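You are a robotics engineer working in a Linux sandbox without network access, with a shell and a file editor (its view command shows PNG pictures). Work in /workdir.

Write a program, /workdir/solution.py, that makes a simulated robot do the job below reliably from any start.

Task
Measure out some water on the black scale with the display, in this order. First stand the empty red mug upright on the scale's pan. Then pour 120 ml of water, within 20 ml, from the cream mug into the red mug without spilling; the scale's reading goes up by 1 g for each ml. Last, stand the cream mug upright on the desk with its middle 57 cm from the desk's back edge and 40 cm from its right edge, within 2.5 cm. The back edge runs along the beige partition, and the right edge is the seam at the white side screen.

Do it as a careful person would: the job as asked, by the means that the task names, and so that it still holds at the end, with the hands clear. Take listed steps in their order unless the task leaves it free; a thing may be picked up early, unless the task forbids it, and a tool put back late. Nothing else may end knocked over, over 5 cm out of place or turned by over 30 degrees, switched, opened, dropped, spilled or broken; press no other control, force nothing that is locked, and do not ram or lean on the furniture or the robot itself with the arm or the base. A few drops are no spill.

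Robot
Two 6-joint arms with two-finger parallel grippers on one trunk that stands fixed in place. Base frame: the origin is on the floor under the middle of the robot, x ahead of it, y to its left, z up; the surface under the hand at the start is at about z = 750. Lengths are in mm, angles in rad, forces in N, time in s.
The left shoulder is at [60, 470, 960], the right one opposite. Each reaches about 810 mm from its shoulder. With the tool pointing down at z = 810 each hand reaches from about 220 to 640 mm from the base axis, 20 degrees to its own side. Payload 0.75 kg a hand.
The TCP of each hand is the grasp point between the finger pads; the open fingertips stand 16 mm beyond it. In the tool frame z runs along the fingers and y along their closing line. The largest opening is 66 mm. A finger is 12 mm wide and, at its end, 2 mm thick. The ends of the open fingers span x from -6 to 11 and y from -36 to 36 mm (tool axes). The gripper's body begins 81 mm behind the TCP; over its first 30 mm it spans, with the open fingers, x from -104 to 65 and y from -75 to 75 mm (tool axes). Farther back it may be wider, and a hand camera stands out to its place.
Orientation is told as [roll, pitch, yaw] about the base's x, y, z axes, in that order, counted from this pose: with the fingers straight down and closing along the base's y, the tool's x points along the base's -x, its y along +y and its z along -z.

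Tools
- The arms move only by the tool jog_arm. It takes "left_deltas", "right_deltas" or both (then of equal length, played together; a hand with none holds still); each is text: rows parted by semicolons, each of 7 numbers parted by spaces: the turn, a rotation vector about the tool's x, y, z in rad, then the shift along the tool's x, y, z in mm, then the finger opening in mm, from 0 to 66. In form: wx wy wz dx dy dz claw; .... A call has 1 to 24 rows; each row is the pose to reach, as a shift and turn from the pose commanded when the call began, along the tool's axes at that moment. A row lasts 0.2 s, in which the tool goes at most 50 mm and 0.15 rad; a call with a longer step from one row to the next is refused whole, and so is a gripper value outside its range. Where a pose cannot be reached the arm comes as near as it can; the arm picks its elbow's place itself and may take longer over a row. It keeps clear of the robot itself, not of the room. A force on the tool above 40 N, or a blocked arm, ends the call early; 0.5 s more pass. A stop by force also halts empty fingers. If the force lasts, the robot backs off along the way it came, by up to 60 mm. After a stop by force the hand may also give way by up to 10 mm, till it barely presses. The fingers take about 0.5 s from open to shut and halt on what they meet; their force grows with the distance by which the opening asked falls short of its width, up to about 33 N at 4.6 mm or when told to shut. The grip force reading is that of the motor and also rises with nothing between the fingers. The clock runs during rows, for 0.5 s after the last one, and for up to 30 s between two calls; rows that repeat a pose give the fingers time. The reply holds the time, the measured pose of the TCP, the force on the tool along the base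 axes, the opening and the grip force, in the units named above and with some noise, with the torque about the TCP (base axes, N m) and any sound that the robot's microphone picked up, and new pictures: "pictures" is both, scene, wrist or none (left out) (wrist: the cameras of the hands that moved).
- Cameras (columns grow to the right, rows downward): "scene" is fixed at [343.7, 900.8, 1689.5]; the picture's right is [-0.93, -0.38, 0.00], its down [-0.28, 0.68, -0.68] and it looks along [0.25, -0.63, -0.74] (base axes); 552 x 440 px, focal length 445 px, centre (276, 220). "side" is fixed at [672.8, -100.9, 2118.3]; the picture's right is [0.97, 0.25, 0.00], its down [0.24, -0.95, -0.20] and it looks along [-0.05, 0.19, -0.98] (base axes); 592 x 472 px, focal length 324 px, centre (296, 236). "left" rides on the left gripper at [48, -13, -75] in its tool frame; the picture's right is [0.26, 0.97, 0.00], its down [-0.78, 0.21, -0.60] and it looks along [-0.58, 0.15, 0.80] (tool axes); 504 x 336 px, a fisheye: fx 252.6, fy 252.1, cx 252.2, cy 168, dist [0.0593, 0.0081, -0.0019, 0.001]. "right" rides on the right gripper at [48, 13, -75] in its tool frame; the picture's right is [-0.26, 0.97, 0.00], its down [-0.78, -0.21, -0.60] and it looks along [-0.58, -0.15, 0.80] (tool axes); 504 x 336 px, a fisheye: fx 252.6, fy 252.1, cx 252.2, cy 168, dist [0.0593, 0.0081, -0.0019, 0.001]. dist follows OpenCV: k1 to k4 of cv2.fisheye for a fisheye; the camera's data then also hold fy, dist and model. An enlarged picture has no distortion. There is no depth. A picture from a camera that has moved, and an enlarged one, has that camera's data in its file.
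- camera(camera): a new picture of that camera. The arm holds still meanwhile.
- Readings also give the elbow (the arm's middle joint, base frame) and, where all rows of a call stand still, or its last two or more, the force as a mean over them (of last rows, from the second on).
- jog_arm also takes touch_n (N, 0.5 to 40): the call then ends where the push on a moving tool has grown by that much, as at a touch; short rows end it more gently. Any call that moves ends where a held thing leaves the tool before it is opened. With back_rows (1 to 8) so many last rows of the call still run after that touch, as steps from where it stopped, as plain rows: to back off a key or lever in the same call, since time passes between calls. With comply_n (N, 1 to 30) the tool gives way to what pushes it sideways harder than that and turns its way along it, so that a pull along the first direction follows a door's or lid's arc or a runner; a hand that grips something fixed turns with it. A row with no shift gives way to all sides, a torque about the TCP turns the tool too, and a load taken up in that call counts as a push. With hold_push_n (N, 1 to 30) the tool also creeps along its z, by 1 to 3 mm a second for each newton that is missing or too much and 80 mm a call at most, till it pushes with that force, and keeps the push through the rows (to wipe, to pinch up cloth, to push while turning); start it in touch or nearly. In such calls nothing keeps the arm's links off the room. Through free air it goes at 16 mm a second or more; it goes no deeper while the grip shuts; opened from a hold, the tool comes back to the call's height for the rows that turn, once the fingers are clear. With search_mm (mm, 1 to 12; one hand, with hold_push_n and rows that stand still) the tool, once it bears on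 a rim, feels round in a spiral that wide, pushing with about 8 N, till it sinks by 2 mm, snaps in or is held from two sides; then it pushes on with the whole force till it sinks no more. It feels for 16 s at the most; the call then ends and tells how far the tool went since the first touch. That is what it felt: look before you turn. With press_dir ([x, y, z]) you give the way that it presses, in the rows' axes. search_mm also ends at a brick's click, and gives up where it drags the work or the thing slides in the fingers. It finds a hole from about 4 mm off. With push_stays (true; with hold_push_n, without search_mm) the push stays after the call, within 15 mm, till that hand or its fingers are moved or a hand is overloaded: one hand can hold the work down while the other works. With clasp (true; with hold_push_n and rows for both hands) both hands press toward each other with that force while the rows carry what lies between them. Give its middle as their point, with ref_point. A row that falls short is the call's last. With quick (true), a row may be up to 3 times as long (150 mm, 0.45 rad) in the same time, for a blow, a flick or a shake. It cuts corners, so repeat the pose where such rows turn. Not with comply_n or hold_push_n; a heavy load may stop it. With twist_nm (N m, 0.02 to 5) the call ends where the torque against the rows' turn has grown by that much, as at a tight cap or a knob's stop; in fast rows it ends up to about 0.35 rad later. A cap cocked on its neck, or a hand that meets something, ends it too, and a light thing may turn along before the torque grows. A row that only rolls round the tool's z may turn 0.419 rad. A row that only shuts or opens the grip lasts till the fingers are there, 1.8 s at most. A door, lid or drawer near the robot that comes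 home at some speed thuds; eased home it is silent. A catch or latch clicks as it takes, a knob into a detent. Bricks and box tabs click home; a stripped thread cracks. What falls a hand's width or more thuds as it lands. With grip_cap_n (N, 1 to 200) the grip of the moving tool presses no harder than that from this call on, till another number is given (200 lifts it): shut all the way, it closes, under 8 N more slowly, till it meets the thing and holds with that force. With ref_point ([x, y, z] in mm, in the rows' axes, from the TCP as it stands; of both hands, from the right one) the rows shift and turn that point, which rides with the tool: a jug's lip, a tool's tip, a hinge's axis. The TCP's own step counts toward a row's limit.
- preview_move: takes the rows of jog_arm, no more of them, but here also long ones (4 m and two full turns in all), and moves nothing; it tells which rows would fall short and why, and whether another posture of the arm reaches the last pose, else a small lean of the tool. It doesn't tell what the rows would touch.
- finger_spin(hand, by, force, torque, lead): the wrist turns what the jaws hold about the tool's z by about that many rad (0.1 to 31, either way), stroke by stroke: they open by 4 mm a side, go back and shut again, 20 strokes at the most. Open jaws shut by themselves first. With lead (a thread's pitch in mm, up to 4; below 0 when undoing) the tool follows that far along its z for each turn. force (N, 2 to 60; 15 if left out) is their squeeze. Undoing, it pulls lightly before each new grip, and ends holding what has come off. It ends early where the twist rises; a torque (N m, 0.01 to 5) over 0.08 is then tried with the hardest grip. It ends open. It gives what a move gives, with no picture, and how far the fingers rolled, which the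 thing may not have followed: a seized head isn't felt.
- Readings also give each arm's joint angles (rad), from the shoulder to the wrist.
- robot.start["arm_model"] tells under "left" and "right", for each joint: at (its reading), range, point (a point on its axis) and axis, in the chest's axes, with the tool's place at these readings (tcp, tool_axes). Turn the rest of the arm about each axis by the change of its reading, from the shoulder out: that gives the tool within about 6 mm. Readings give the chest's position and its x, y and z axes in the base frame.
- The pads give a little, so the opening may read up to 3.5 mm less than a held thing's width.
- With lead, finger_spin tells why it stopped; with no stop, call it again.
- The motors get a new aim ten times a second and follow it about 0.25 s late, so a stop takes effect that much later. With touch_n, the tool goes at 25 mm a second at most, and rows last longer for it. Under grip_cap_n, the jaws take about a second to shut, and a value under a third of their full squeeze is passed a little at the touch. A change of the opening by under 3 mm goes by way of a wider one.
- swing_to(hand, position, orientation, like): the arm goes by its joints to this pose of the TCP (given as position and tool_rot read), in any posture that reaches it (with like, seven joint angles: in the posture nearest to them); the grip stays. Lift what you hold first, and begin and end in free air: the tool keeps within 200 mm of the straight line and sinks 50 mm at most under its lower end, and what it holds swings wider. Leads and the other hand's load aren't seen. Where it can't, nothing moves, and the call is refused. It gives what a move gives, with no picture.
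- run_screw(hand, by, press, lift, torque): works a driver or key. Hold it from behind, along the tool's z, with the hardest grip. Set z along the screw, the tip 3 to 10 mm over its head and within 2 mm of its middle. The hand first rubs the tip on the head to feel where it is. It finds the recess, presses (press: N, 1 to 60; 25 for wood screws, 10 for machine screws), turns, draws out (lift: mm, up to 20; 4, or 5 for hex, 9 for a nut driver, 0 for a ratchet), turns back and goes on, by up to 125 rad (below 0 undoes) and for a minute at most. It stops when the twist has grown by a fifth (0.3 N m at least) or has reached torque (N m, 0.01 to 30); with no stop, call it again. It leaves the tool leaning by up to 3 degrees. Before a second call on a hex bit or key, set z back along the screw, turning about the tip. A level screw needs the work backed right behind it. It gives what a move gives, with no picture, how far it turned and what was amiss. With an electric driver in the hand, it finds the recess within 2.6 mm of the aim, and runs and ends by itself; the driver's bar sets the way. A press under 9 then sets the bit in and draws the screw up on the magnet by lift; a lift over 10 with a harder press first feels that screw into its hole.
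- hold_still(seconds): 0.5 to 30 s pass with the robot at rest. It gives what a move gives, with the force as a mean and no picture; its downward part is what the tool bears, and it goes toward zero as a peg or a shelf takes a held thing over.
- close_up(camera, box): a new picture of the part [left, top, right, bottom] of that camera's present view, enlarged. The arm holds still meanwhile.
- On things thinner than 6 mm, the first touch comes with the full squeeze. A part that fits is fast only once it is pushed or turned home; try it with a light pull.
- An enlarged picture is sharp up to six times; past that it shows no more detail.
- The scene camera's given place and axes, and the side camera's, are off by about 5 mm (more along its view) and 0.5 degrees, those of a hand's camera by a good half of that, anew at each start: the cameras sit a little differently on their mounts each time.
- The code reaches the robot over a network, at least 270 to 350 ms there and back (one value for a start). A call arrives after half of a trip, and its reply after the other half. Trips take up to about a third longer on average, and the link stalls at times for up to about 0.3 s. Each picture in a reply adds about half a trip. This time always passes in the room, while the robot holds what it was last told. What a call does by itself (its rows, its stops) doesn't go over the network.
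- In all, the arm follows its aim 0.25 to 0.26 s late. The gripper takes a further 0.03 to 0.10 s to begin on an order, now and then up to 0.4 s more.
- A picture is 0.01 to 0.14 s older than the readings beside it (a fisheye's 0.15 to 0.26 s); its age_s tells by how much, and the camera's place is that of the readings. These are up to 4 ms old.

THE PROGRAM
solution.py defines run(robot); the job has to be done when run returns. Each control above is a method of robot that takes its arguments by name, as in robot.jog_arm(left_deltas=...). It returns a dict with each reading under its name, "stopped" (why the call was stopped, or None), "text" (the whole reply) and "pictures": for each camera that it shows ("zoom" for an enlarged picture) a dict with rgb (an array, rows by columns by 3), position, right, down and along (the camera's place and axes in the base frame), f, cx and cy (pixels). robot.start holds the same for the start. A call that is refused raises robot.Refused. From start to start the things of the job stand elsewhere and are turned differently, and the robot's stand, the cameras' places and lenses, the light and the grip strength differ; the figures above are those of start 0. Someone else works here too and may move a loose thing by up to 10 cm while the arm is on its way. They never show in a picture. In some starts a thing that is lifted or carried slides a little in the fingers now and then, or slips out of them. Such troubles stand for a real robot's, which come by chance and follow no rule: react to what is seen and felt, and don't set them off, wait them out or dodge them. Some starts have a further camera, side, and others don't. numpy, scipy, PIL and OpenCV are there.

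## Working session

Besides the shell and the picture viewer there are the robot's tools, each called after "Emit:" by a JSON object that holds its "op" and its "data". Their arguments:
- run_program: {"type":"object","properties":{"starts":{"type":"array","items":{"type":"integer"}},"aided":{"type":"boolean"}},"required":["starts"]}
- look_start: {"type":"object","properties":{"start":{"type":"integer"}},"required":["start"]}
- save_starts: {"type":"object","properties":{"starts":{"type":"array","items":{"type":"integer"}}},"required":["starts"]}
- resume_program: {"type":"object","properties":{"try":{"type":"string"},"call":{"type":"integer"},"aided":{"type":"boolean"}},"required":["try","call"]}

Start 0 reads:
t: 0.0
left_position: [262.7, 123.3, 1107.1]
left_tool_rot: [0.009, 0.005, -0.002]
left_ft_force: [-0.2, 0.1, 0.4]
left_wrist_torque: [0.0, 0.03, 0.01]
left_opening: 65.9
left_grip_force: 0.0
left_joint angles: [1.042, 0.173, 0.0, 1.192, 0.0, 1.787, 1.04]
left_elbow: [116.1, 375.2, 1244.9]
right_position: [276.1, -88.2, 1077.1]
right_tool_rot: [-0.011, 0.005, 0.002]
right_ft_force: [0.5, 0.2, 0.0]
right_wrist_torque: [0.04, -0.06, -0.02]
right_opening: 65.9
right_grip_force: 0.1
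right_joint angles: [1.056, 0.297, 0.0, 1.115, 0.0, 1.74, 1.052]
right_elbow: [131.2, -344.0, 1229.1]
chest position: [0.1, 0.1, 960.1]
chest axes: [[1.0, 0.0, 0.0], [0.0, 1.0, 0.0], [0.0, 0.0, 1.0]]
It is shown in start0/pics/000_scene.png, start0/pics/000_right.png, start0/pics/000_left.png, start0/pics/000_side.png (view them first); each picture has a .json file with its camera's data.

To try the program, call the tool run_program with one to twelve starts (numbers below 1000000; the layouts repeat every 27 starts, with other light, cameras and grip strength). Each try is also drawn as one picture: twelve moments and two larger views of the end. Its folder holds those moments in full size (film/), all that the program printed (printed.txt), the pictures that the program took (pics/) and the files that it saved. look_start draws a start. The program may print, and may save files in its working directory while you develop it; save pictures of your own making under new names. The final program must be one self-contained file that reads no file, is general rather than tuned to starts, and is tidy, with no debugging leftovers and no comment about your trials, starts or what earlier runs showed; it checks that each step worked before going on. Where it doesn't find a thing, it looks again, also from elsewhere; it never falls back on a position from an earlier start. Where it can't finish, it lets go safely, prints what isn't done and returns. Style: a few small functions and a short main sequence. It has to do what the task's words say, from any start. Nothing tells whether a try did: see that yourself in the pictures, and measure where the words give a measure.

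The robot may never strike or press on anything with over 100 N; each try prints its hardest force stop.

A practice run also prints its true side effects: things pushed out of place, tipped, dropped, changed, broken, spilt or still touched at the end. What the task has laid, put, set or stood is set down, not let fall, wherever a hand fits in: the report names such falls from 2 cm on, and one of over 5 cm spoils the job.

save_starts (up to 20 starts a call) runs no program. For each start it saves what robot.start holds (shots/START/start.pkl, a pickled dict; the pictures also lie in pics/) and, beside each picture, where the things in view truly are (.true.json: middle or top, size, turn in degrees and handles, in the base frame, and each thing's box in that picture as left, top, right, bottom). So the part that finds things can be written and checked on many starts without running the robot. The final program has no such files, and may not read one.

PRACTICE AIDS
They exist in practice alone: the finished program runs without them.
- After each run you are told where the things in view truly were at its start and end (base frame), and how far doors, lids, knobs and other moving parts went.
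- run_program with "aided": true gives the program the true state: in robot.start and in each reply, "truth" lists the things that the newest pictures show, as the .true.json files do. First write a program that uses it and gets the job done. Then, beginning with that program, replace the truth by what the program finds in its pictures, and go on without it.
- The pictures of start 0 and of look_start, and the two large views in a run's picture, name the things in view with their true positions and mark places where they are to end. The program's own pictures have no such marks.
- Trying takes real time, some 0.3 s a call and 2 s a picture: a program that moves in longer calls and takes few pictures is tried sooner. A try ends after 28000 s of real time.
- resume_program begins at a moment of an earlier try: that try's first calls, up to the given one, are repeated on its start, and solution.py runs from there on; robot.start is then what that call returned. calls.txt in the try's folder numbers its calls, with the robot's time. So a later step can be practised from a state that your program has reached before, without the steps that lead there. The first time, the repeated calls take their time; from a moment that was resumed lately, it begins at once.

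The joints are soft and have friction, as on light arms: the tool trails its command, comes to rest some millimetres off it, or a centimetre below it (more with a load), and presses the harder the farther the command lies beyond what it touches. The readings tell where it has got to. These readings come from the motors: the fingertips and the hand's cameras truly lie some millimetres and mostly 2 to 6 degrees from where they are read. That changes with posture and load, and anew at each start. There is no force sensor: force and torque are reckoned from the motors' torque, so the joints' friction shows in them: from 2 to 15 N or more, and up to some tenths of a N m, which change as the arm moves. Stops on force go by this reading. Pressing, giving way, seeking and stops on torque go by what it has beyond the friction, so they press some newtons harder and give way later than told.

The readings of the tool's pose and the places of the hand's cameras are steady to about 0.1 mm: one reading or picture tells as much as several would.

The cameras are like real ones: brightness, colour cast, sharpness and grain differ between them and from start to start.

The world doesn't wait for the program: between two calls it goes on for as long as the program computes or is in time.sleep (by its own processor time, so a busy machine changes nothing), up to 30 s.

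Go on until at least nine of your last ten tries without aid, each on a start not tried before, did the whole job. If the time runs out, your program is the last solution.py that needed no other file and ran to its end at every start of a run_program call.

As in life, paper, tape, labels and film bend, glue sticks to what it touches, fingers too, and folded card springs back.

```bash
cd /workdir; ls -laR . | head -50; cat start0/pics/*.json | head -150; nproc; free -g; python3 -V; pip list 2>/dev/null
```

```text
.:
total 16
drwxr-xr-x  4 agent agent 4096 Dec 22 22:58 .
drwxr-xr-x 22 root  root  4096 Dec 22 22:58 ..
drwxr-xr-x  2 agent agent 4096 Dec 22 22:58 pics
drwxr-xr-x  3 agent agent 4096 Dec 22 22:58 start0

./pics:
total 8
drwxr-xr-x 2 agent agent 4096 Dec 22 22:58 .
drwxr-xr-x 4 agent agent 4096 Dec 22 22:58 ..

./start0:
total 12
drwxr-xr-x 3 agent agent 4096 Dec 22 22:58 .
drwxr-xr-x 4 agent agent 4096 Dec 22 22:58 ..
drwxr-xr-x 2 agent agent 4096 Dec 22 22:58 pics

./start0/pics:
total 1104
drwxr-xr-x 2 agent agent   4096 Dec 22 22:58 .
drwxr-xr-x 3 agent agent   4096 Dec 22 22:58 ..
-rw-r--r-- 1 agent agent    271 Jan  1  1970 000_left.json
-rw-r--r-- 1 agent agent 213118 Jan  1  1970 000_left.png
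-rw-r--r-- 1 agent agent    273 Jan  1  1970 000_right.json
-rw-r--r-- 1 agent agent 208302 Jan  1  1970 000_right.png
-rw-r--r-- 1 agent agent    197 Jan  1  1970 000_scene.json
-rw-r--r-- 1 agent agent 323255 Jan  1  1970 000_scene.png
-rw-r--r-- 1 agent agent    195 Jan  1  1970 000_side.json
-rw-r--r-- 1 agent agent 355962 Jan  1  1970 000_side.png
{"position": [214.7, 110.0, 1182.5], "right": [-0.2549, 0.9669, 0.0094], "down": [0.7794, 0.1997, 0.5938], "along": [0.5723, 0.1587, -0.8045], "f": 252.6, "cx": 252.2, "cy": 168.0, "fy": 252.1, "dist": [0.0593, 0.0081, -0.0019, 0.001], "model": "fisheye", "age_s": 0.211}{"position": [228.1, -73.3, 1151.0], "right": [0.2533, 0.9673, -0.0115], "down": [0.7799, -0.1971, 0.5939], "along": [0.5723, -0.1594, -0.8045], "f": 252.6, "cx": 252.2, "cy": 168.0, "fy": 252.1, "dist": [0.0593, 0.0081, -0.0019, 0.001], "model": "fisheye", "age_s": 0.194}{"position": [343.7, 900.8, 1689.5], "right": [-0.9268, -0.3755, 0.0], "down": [-0.2769, 0.6833, -0.6756], "along": [0.2537, -0.6261, -0.7373], "f": 445.3, "cx": 276.0, "cy": 220.0, "age_s": 0.136}{"position": [672.8, -100.9, 2118.3], "right": [0.9688, 0.2477, 0.0], "down": [0.2428, -0.9498, -0.197], "along": [-0.0488, 0.1909, -0.9804], "f": 323.5, "cx": 296.0, "cy": 236.0, "age_s": 0.106}2
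               total        used        free      shared  buff/cache   available
Mem:               3           0           3           0           0           3
Swap:              0           0           0
Python 3.13.15
```

View /workdir/start0/pics/000_scene.png

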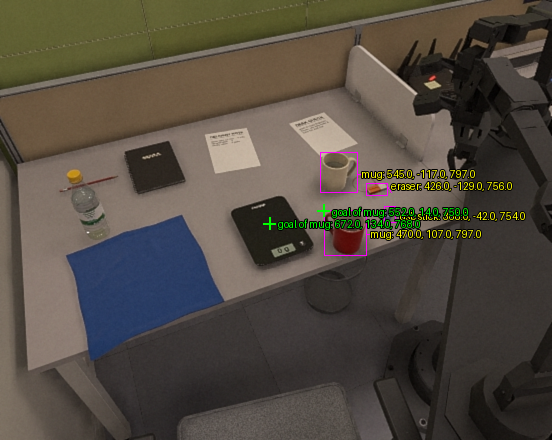

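View /workdir/start0/pics/000_right.png

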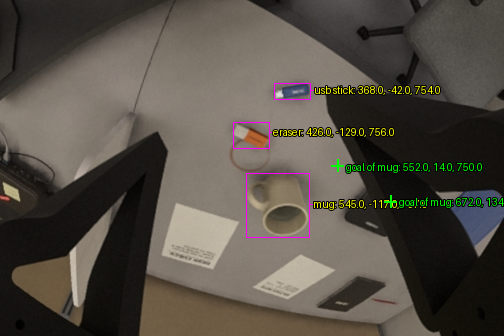

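View /workdir/start0/pics/000_left.png

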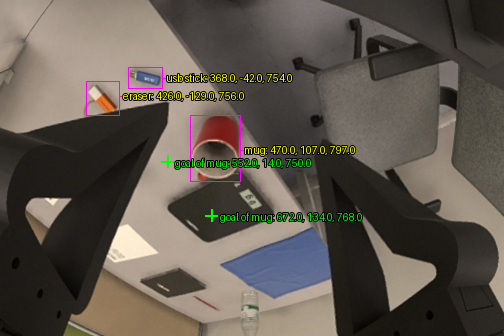

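View /workdir/start0/pics/000_side.png

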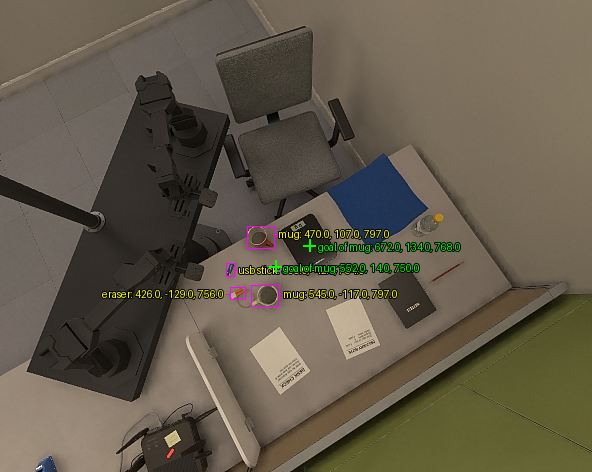

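Emit:
{"op": "save_starts", "data": {"starts": [0,1,2,3,4,5,6,7,8,9,10,11,12,13]}}

```text
shots/0: start.pkl, pics/000_scene.true.json, pics/000_right.true.json, pics/000_left.true.json, pics/000_side.true.json
shots/1: start.pkl, pics/000_scene.true.json, pics/000_right.true.json, pics/000_left.true.json, pics/000_side.true.json
shots/2: start.pkl, pics/000_scene.true.json, pics/000_right.true.json, pics/000_left.true.json, pics/000_side.true.json
shots/3: start.pkl, pics/000_scene.true.json, pics/000_right.true.json, pics/000_left.true.json, pics/000_side.true.json
shots/4: start.pkl, pics/000_scene.true.json, pics/000_right.true.json, pics/000_left.true.json, pics/000_side.true.json
shots/5: start.pkl, pics/000_scene.true.json, pics/000_right.true.json, pics/000_left.true.json, pics/000_side.true.json
shots/6: start.pkl, pics/000_scene.true.json, pics/000_right.true.json, pics/000_left.true.json, pics/000_side.true.json
shots/7: start.pkl, pics/000_scene.true.json, pics/000_right.true.json, pics/000_left.true.json, pics/000_side.true.json
shots/8: start.pkl, pics/000_scene.true.json, pics/000_right.true.json, pics/000_left.true.json, pics/000_side.true.json
shots/9: start.pkl, pics/000_scene.true.json, pics/000_right.true.json, pics/000_left.true.json, pics/000_side.true.json
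shots/10: start.pkl, pics/000_scene.true.json, pics/000_right.true.json, pics/000_left.true.json, pics/000_side.true.json
shots/11: start.pkl, pics/000_scene.true.json, pics/000_right.true.json, pics/000_left.true.json, pics/000_side.true.json
shots/12: start.pkl, pics/000_scene.true.json, pics/000_right.true.json, pics/000_left.true.json, pics/000_side.true.json
shots/13: start.pkl, pics/000_scene.true.json, pics/000_right.true.json, pics/000_left.true.json, pics/000_side.true.json
```

```bash
cd /workdir; ls shots/0 shots/0/pics; cat shots/0/pics/000_scene.true.json; echo; python3 -c "
import pickle,numpy as np
s=pickle.load(open('shots/0/start.pkl','rb'))
for k,v in s.items():
    if k=='pictures':
        for c,p in v.items(): print(c,{a:(b if a!='rgb' else b.shape) for a,b in p.items()})
    else: print(k,':',v)
"; python3 -c "
import cv2,scipy,numpy,PIL;print(cv2.__version__,scipy.__version__,numpy.__version__,PIL.__version__)
import importlib
for m in ['matplotlib','sklearn','skimage','torch','numba','mujoco']:
    try: importlib.import_module(m);print(m,'ok')
    except Exception as e: print(m,'no')
"
```

```text
shots/0:
pics
start.pkl

shots/0/pics:
000_left.json
000_left.png
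000_left.true.json
000_right.json
000_right.png
000_right.true.json
000_scene.json
000_scene.png
000_scene.true.json
000_side.json
000_side.png
000_side.true.json
{"time_s": 0.0, "things": [{"name": "mug", "centre": [470.0, 107.0, 797.0], "size": [116.0, 78.0, 95.0], "yaw": -16.0, "tilt": 0, "foot_top_z": [750.0, 845.0], "handles": [[521.0, 92.0, 805.0]], "box": [324, 210, 366, 255]}, {"name": "post scale pan", "top": [672.0, 134.0, 768.0], "size": [146.0, 140.0], "yaw": -135.0}, {"name": "mug", "centre": [545.0, -117.0, 797.0], "size": [116.0, 78.0, 95.0], "yaw": -135.0, "tilt": 0, "foot_top_z": [750.0, 845.0], "handles": [[507.0, -155.0, 805.0]], "box": [320, 152, 357, 192]}, {"name": "spare desk", "top": [827.0, 35.0, 750.0], "size": [1100.0, 660.0], "yaw": -135.0}, {"name": "usb stick", "centre": [368.0, -42.0, 754.0], "size": [58.0, 18.0, 9.0], "yaw": -95.0, "tilt": 0, "foot_top_z": [750.0, 759.0], "box": [384, 206, 395, 222]}, {"name": "eraser", "centre": [426.0, -129.0, 756.0], "size": [62.0, 22.0, 12.0], "yaw": -135.0, "tilt": 0, "foot_top_z": [750.0, 762.0], "box": [366, 183, 387, 195]}]}
stopped : None
text : t: 0.0
left_position: [262.7, 123.3, 1107.1]
left_tool_rot: [0.009, 0.005, -0.002]
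left_ft_force: [-0.2, 0.1, 0.4]
left_wrist_torque: [0.0, 0.03, 0.01]
left_opening: 65.9
left_grip_force: 0.0
left_joint angles: [1.042, 0.173, 0.0, 1.192, 0.0, 1.787, 1.04]
left_elbow: [116.1, 375.2, 1244.9]
right_position: [276.1, -88.2, 1077.1]
right_tool_rot: [-0.011, 0.005, 0.002]
right_ft_force: [0.5, 0.2, 0.0]
right_wrist_torque: [0.04, -0.06, -0.02]
right_opening: 65.9
right_grip_force: 0.1
right_joint angles: [1.056, 0.297, 0.0, 1.115, 0.0, 1.74, 1.052]
right_elbow: [131.2, -344.0, 1229.1]
chest position: [0.1, 0.1, 960.1]
chest axes: [[1.0, 0.0, 0.0], [0.0, 1.0, 0.0], [0.0, 0.0, 1.0]]
t : 0.0
left_position : [262.7, 123.3, 1107.1]
left_tool_rot : [0.009, 0.005, -0.002]
left_ft_force : [-0.2, 0.1, 0.4]
left_wrist_torque : [0.0, 0.03, 0.01]
left_opening : 65.9
left_grip_force : 0.0
left_joint angles : [1.042, 0.173, 0.0, 1.192, 0.0, 1.787, 1.04]
left_elbow : [116.1, 375.2, 1244.9]
right_position : [276.1, -88.2, 1077.1]
right_tool_rot : [-0.011, 0.005, 0.002]
right_ft_force : [0.5, 0.2, 0.0]
right_wrist_torque : [0.04, -0.06, -0.02]
right_opening : 65.9
right_grip_force : 0.1
right_joint angles : [1.056, 0.297, 0.0, 1.115, 0.0, 1.74, 1.052]
right_elbow : [131.2, -344.0, 1229.1]
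chest position : [0.1, 0.1, 960.1]
chest axes : [[1.0, 0.0, 0.0], [0.0, 1.0, 0.0], [0.0, 0.0, 1.0]]
scene {'position': array([ 343.7,  900.8, 1689.5]), 'right': array([-0.9268, -0.3755,  0.    ]), 'down': array([-0.2769,  0.6833, -0.6756]), 'along': array([ 0.2537, -0.6261, -0.7373]), 'f': 445.3, 'cx': 276.0, 'cy': 220.0, 'age_s': 0.136, 'rgb': (440, 552, 3)}
right {'position': array([ 228.1,  -73.3, 1151. ]), 'right': array([ 0.2533,  0.9673, -0.0115]), 'down': array([ 0.7799, -0.1971,  0.5939]), 'along': array([ 0.5723, -0.1594, -0.8045]), 'f': 252.6, 'cx': 252.2, 'cy': 168.0, 'fy': 252.1, 'dist': array([ 0.0593,  0.0081, -0.0019,  0.001 ]), 'model': 'fisheye', 'age_s': 0.194, 'rgb': (336, 504, 3)}
left {'position': array([ 214.7,  110. , 1182.5]), 'right': array([-0.2549,  0.9669,  0.0094]), 'down': array([0.7794, 0.1997, 0.5938]), 'along': array([ 0.5723,  0.1587, -0.8045]), 'f': 252.6, 'cx': 252.2, 'cy': 168.0, 'fy': 252.1, 'dist': array([ 0.0593,  0.0081, -0.0019,  0.001 ]), 'model': 'fisheye', 'age_s': 0.211, 'rgb': (336, 504, 3)}
side {'position': array([ 672.8, -100.9, 2118.3]), 'right': array([0.9688, 0.2477, 0.    ]), 'down': array([ 0.2428, -0.9498, -0.197 ]), 'along': array([-0.0488,  0.1909, -0.9804]), 'f': 323.5, 'cx': 296.0, 'cy': 236.0, 'age_s': 0.106, 'rgb': (472, 592, 3)}
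arm_model : {'left': {'at': [1.04196, 0.17209, 0.0, 1.19189, 0.00052, 1.78792, 1.03934], 'range': [[-3.05433, 3.05433], [-1.81514, 1.22173], [0.0, 0.0], [0.03491, 3.10669], [-3.05433, 3.05433], [-1.8326, 2.19911], [-3.05433, 3.05433]], 'point': [[60.0, 470.0, -48.0], [60.0, 470.0, 0.0], [60.0, 470.0, 0.0], [115.5, 375.0, 285.4], [214.3, 206.0, 326.4], [263.7, 121.5, 347.0], [263.1, 122.4, 242.2]], 'axis': [[0.0, 0.0, -1.0], [0.8634, 0.5046, 0.0], [0.0, 0.0, 0.0], [0.8634, 0.5046, 0.0], [-0.4938, 0.845, -0.2053], [0.8634, 0.5045, -0.0006], [0.0057, -0.0086, 0.9999]], 'slides': [False, False, False, False, False, False, False], 'tcp': [262.6, 123.2, 147.2], 'tool_axes': [[-1.0, 0.0018, 0.0049], [0.0018, 1.0, 0.0086], [-0.0049, 0.0086, -1.0]]}, 'right': {'at': [1.05558, 0.29688, 0.0, 1.11544, 0.00035, 1.74062, 1.05278], 'range': [[-3.05433, 3.05433], [-1.81514, 1.22173], [0.0, 0.0], [0.03491, 3.10669], [-3.05433, 3.05433], [-1.8326, 2.19911], [-3.05433, 3.05433]], 'point': [[60.0, -470.0, -48.1], [60.0, -470.0, 0.0], [60.0, -470.0, 0.0], [131.3, -344.1, 269.5], [228.6, -172.2, 301.0], [277.3, -86.3, 316.8], [276.7, -87.3, 212.1]], 'axis': [[0.0, 0.0, 1.0], [-0.8702, 0.4927, 0.0], [0.0, 0.0, 0.0], [-0.8702, 0.4927, 0.0], [0.4866, 0.8593, 0.1579], [-0.8702, 0.4927, 0.0003], [-0.0059, -0.0097, -0.9999]], 'slides': [False, False, False, False, False, False, False], 'tcp': [276.2, -88.2, 117.1], 'tool_axes': [[-1.0, -0.0019, 0.0051], [-0.002, 1.0, -0.0097], [-0.0051, -0.0097, -0.9999]]}}
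4.12.0 1.16.1 2.3.5 12.3.0
matplotlib no
sklearn no
skimage no
torch no
numba no
mujoco ok
```

Emit:
{"op": "save_starts", "data": {"starts": [14,15,16,17,18,19,20,21,22,23,24,25,26,27,28,29,30,31,32,33]}}

```text
shots/14: start.pkl, pics/000_scene.true.json, pics/000_right.true.json, pics/000_left.true.json, pics/000_side.true.json
shots/15: start.pkl, pics/000_scene.true.json, pics/000_right.true.json, pics/000_left.true.json, pics/000_side.true.json
shots/16: start.pkl, pics/000_scene.true.json, pics/000_right.true.json, pics/000_left.true.json, pics/000_side.true.json
shots/17: start.pkl, pics/000_scene.true.json, pics/000_right.true.json, pics/000_left.true.json, pics/000_side.true.json
shots/18: start.pkl, pics/000_scene.true.json, pics/000_right.true.json, pics/000_left.true.json, pics/000_side.true.json
shots/19: start.pkl, pics/000_scene.true.json, pics/000_right.true.json, pics/000_left.true.json, pics/000_side.true.json
shots/20: start.pkl, pics/000_scene.true.json, pics/000_right.true.json, pics/000_left.true.json, pics/000_side.true.json
shots/21: start.pkl, pics/000_scene.true.json, pics/000_right.true.json, pics/000_left.true.json, pics/000_side.true.json
shots/22: start.pkl, pics/000_scene.true.json, pics/000_right.true.json, pics/000_left.true.json, pics/000_side.true.json
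shots/23: start.pkl, pics/000_scene.true.json, pics/000_right.true.json, pics/000_left.true.json, pics/000_side.true.json
shots/24: start.pkl, pics/000_scene.true.json, pics/000_right.true.json, pics/000_left.true.json, pics/000_side.true.json
shots/25: start.pkl, pics/000_scene.true.json, pics/000_right.true.json, pics/000_left.true.json, pics/000_side.true.json
shots/26: start.pkl, pics/000_scene.true.json, pics/000_right.true.json, pics/000_left.true.json, pics/000_side.true.json
shots/27: start.pkl, pics/000_scene.true.json, pics/000_right.true.json, pics/000_left.true.json, pics/000_side.true.json
shots/28: start.pkl, pics/000_scene.true.json, pics/000_right.true.json, pics/000_left.true.json, pics/000_side.true.json
shots/29: start.pkl, pics/000_scene.true.json, pics/000_right.true.json, pics/000_left.true.json, pics/000_side.true.json
shots/30: start.pkl, pics/000_scene.true.json, pics/000_right.true.json, pics/000_left.true.json, pics/000_side.true.json
shots/31: start.pkl, pics/000_scene.true.json, pics/000_right.true.json, pics/000_left.true.json, pics/000_side.true.json
shots/32: start.pkl, pics/000_scene.true.json, pics/000_right.true.json, pics/000_left.true.json, pics/000_side.true.json
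shots/33: start.pkl, pics/000_scene.true.json, pics/000_right.true.json, pics/000_left.true.json, pics/000_side.true.json
```

```bash
cd /workdir; mkdir -p dev tmp; cat > dev/ls.py <<'E'
import pickle,json,glob,numpy as np,sys,os
for s in range(34):
    st=pickle.load(open(f'shots/{s}/start.pkl','rb'))
    th={}
    for f in sorted(glob.glob(f'shots/{s}/pics/*.true.json')):
        for t in json.load(open(f))['things']:
            th[(t['name'],tuple(t.get('centre',t.get('top'))))]=t
    print(s,list(st['pictures']),st['left_position'],st['right_position'],st['chest position'], st['pictures']['scene']['position'], st['pictures']['scene']['f'])
    for k,t in sorted(th.items()): print('    ',k,t['size'],t['yaw'],t.get('handles',''))
E
python3 dev/ls.py
```

```text
0 ['scene', 'right', 'left', 'side'] [262.7, 123.3, 1107.1] [276.1, -88.2, 1077.1] [0.1, 0.1, 960.1] [ 343.7  900.8 1689.5] 445.3
     ('eraser', (426.0, -129.0, 756.0)) [62.0, 22.0, 12.0] -135.0 
     ('mug', (470.0, 107.0, 797.0)) [116.0, 78.0, 95.0] -16.0 [[521.0, 92.0, 805.0]]
     ('mug', (545.0, -117.0, 797.0)) [116.0, 78.0, 95.0] -135.0 [[507.0, -155.0, 805.0]]
     ('post scale pan', (672.0, 134.0, 768.0)) [146.0, 140.0] -135.0 
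     ('spare desk', (827.0, 35.0, 750.0)) [1100.0, 660.0] -135.0 
     ('usb stick', (368.0, -42.0, 754.0)) [58.0, 18.0, 9.0] -95.0 
1 ['scene', 'right', 'left', 'side'] [336.9, 109.9, 1050.5] [261.7, -124.9, 1084.4] [-0.0, 0.1, 960.0] [ 426.6  920.4 1631.9] 488.2
     ('eraser', (346.0, -190.0, 756.0)) [62.0, 22.0, 12.0] -135.0 
     ('mug', (425.0, 11.0, 797.0)) [116.0, 78.0, 95.0] 39.0 [[467.0, 45.0, 805.0]]
     ('mug', (528.0, -158.0, 797.0)) [116.0, 78.0, 95.0] -135.0 [[490.0, -196.0, 805.0]]
     ('post scale', (579.0, 86.0, 759.0)) [170.0, 220.0, 18.0] -135.0 
     ('post scale pan', (592.0, 73.0, 768.0)) [146.0, 140.0] -135.0 Traceback (most recent call last):
  File "/workdir/dev/ls.py", line 9, in <module>
    for k,t in sorted(th.items()): print('    ',k,t['size'],t['yaw'],t.get('handles',''))
                                                  ~^^^^^^^^
KeyError: 'size'
```

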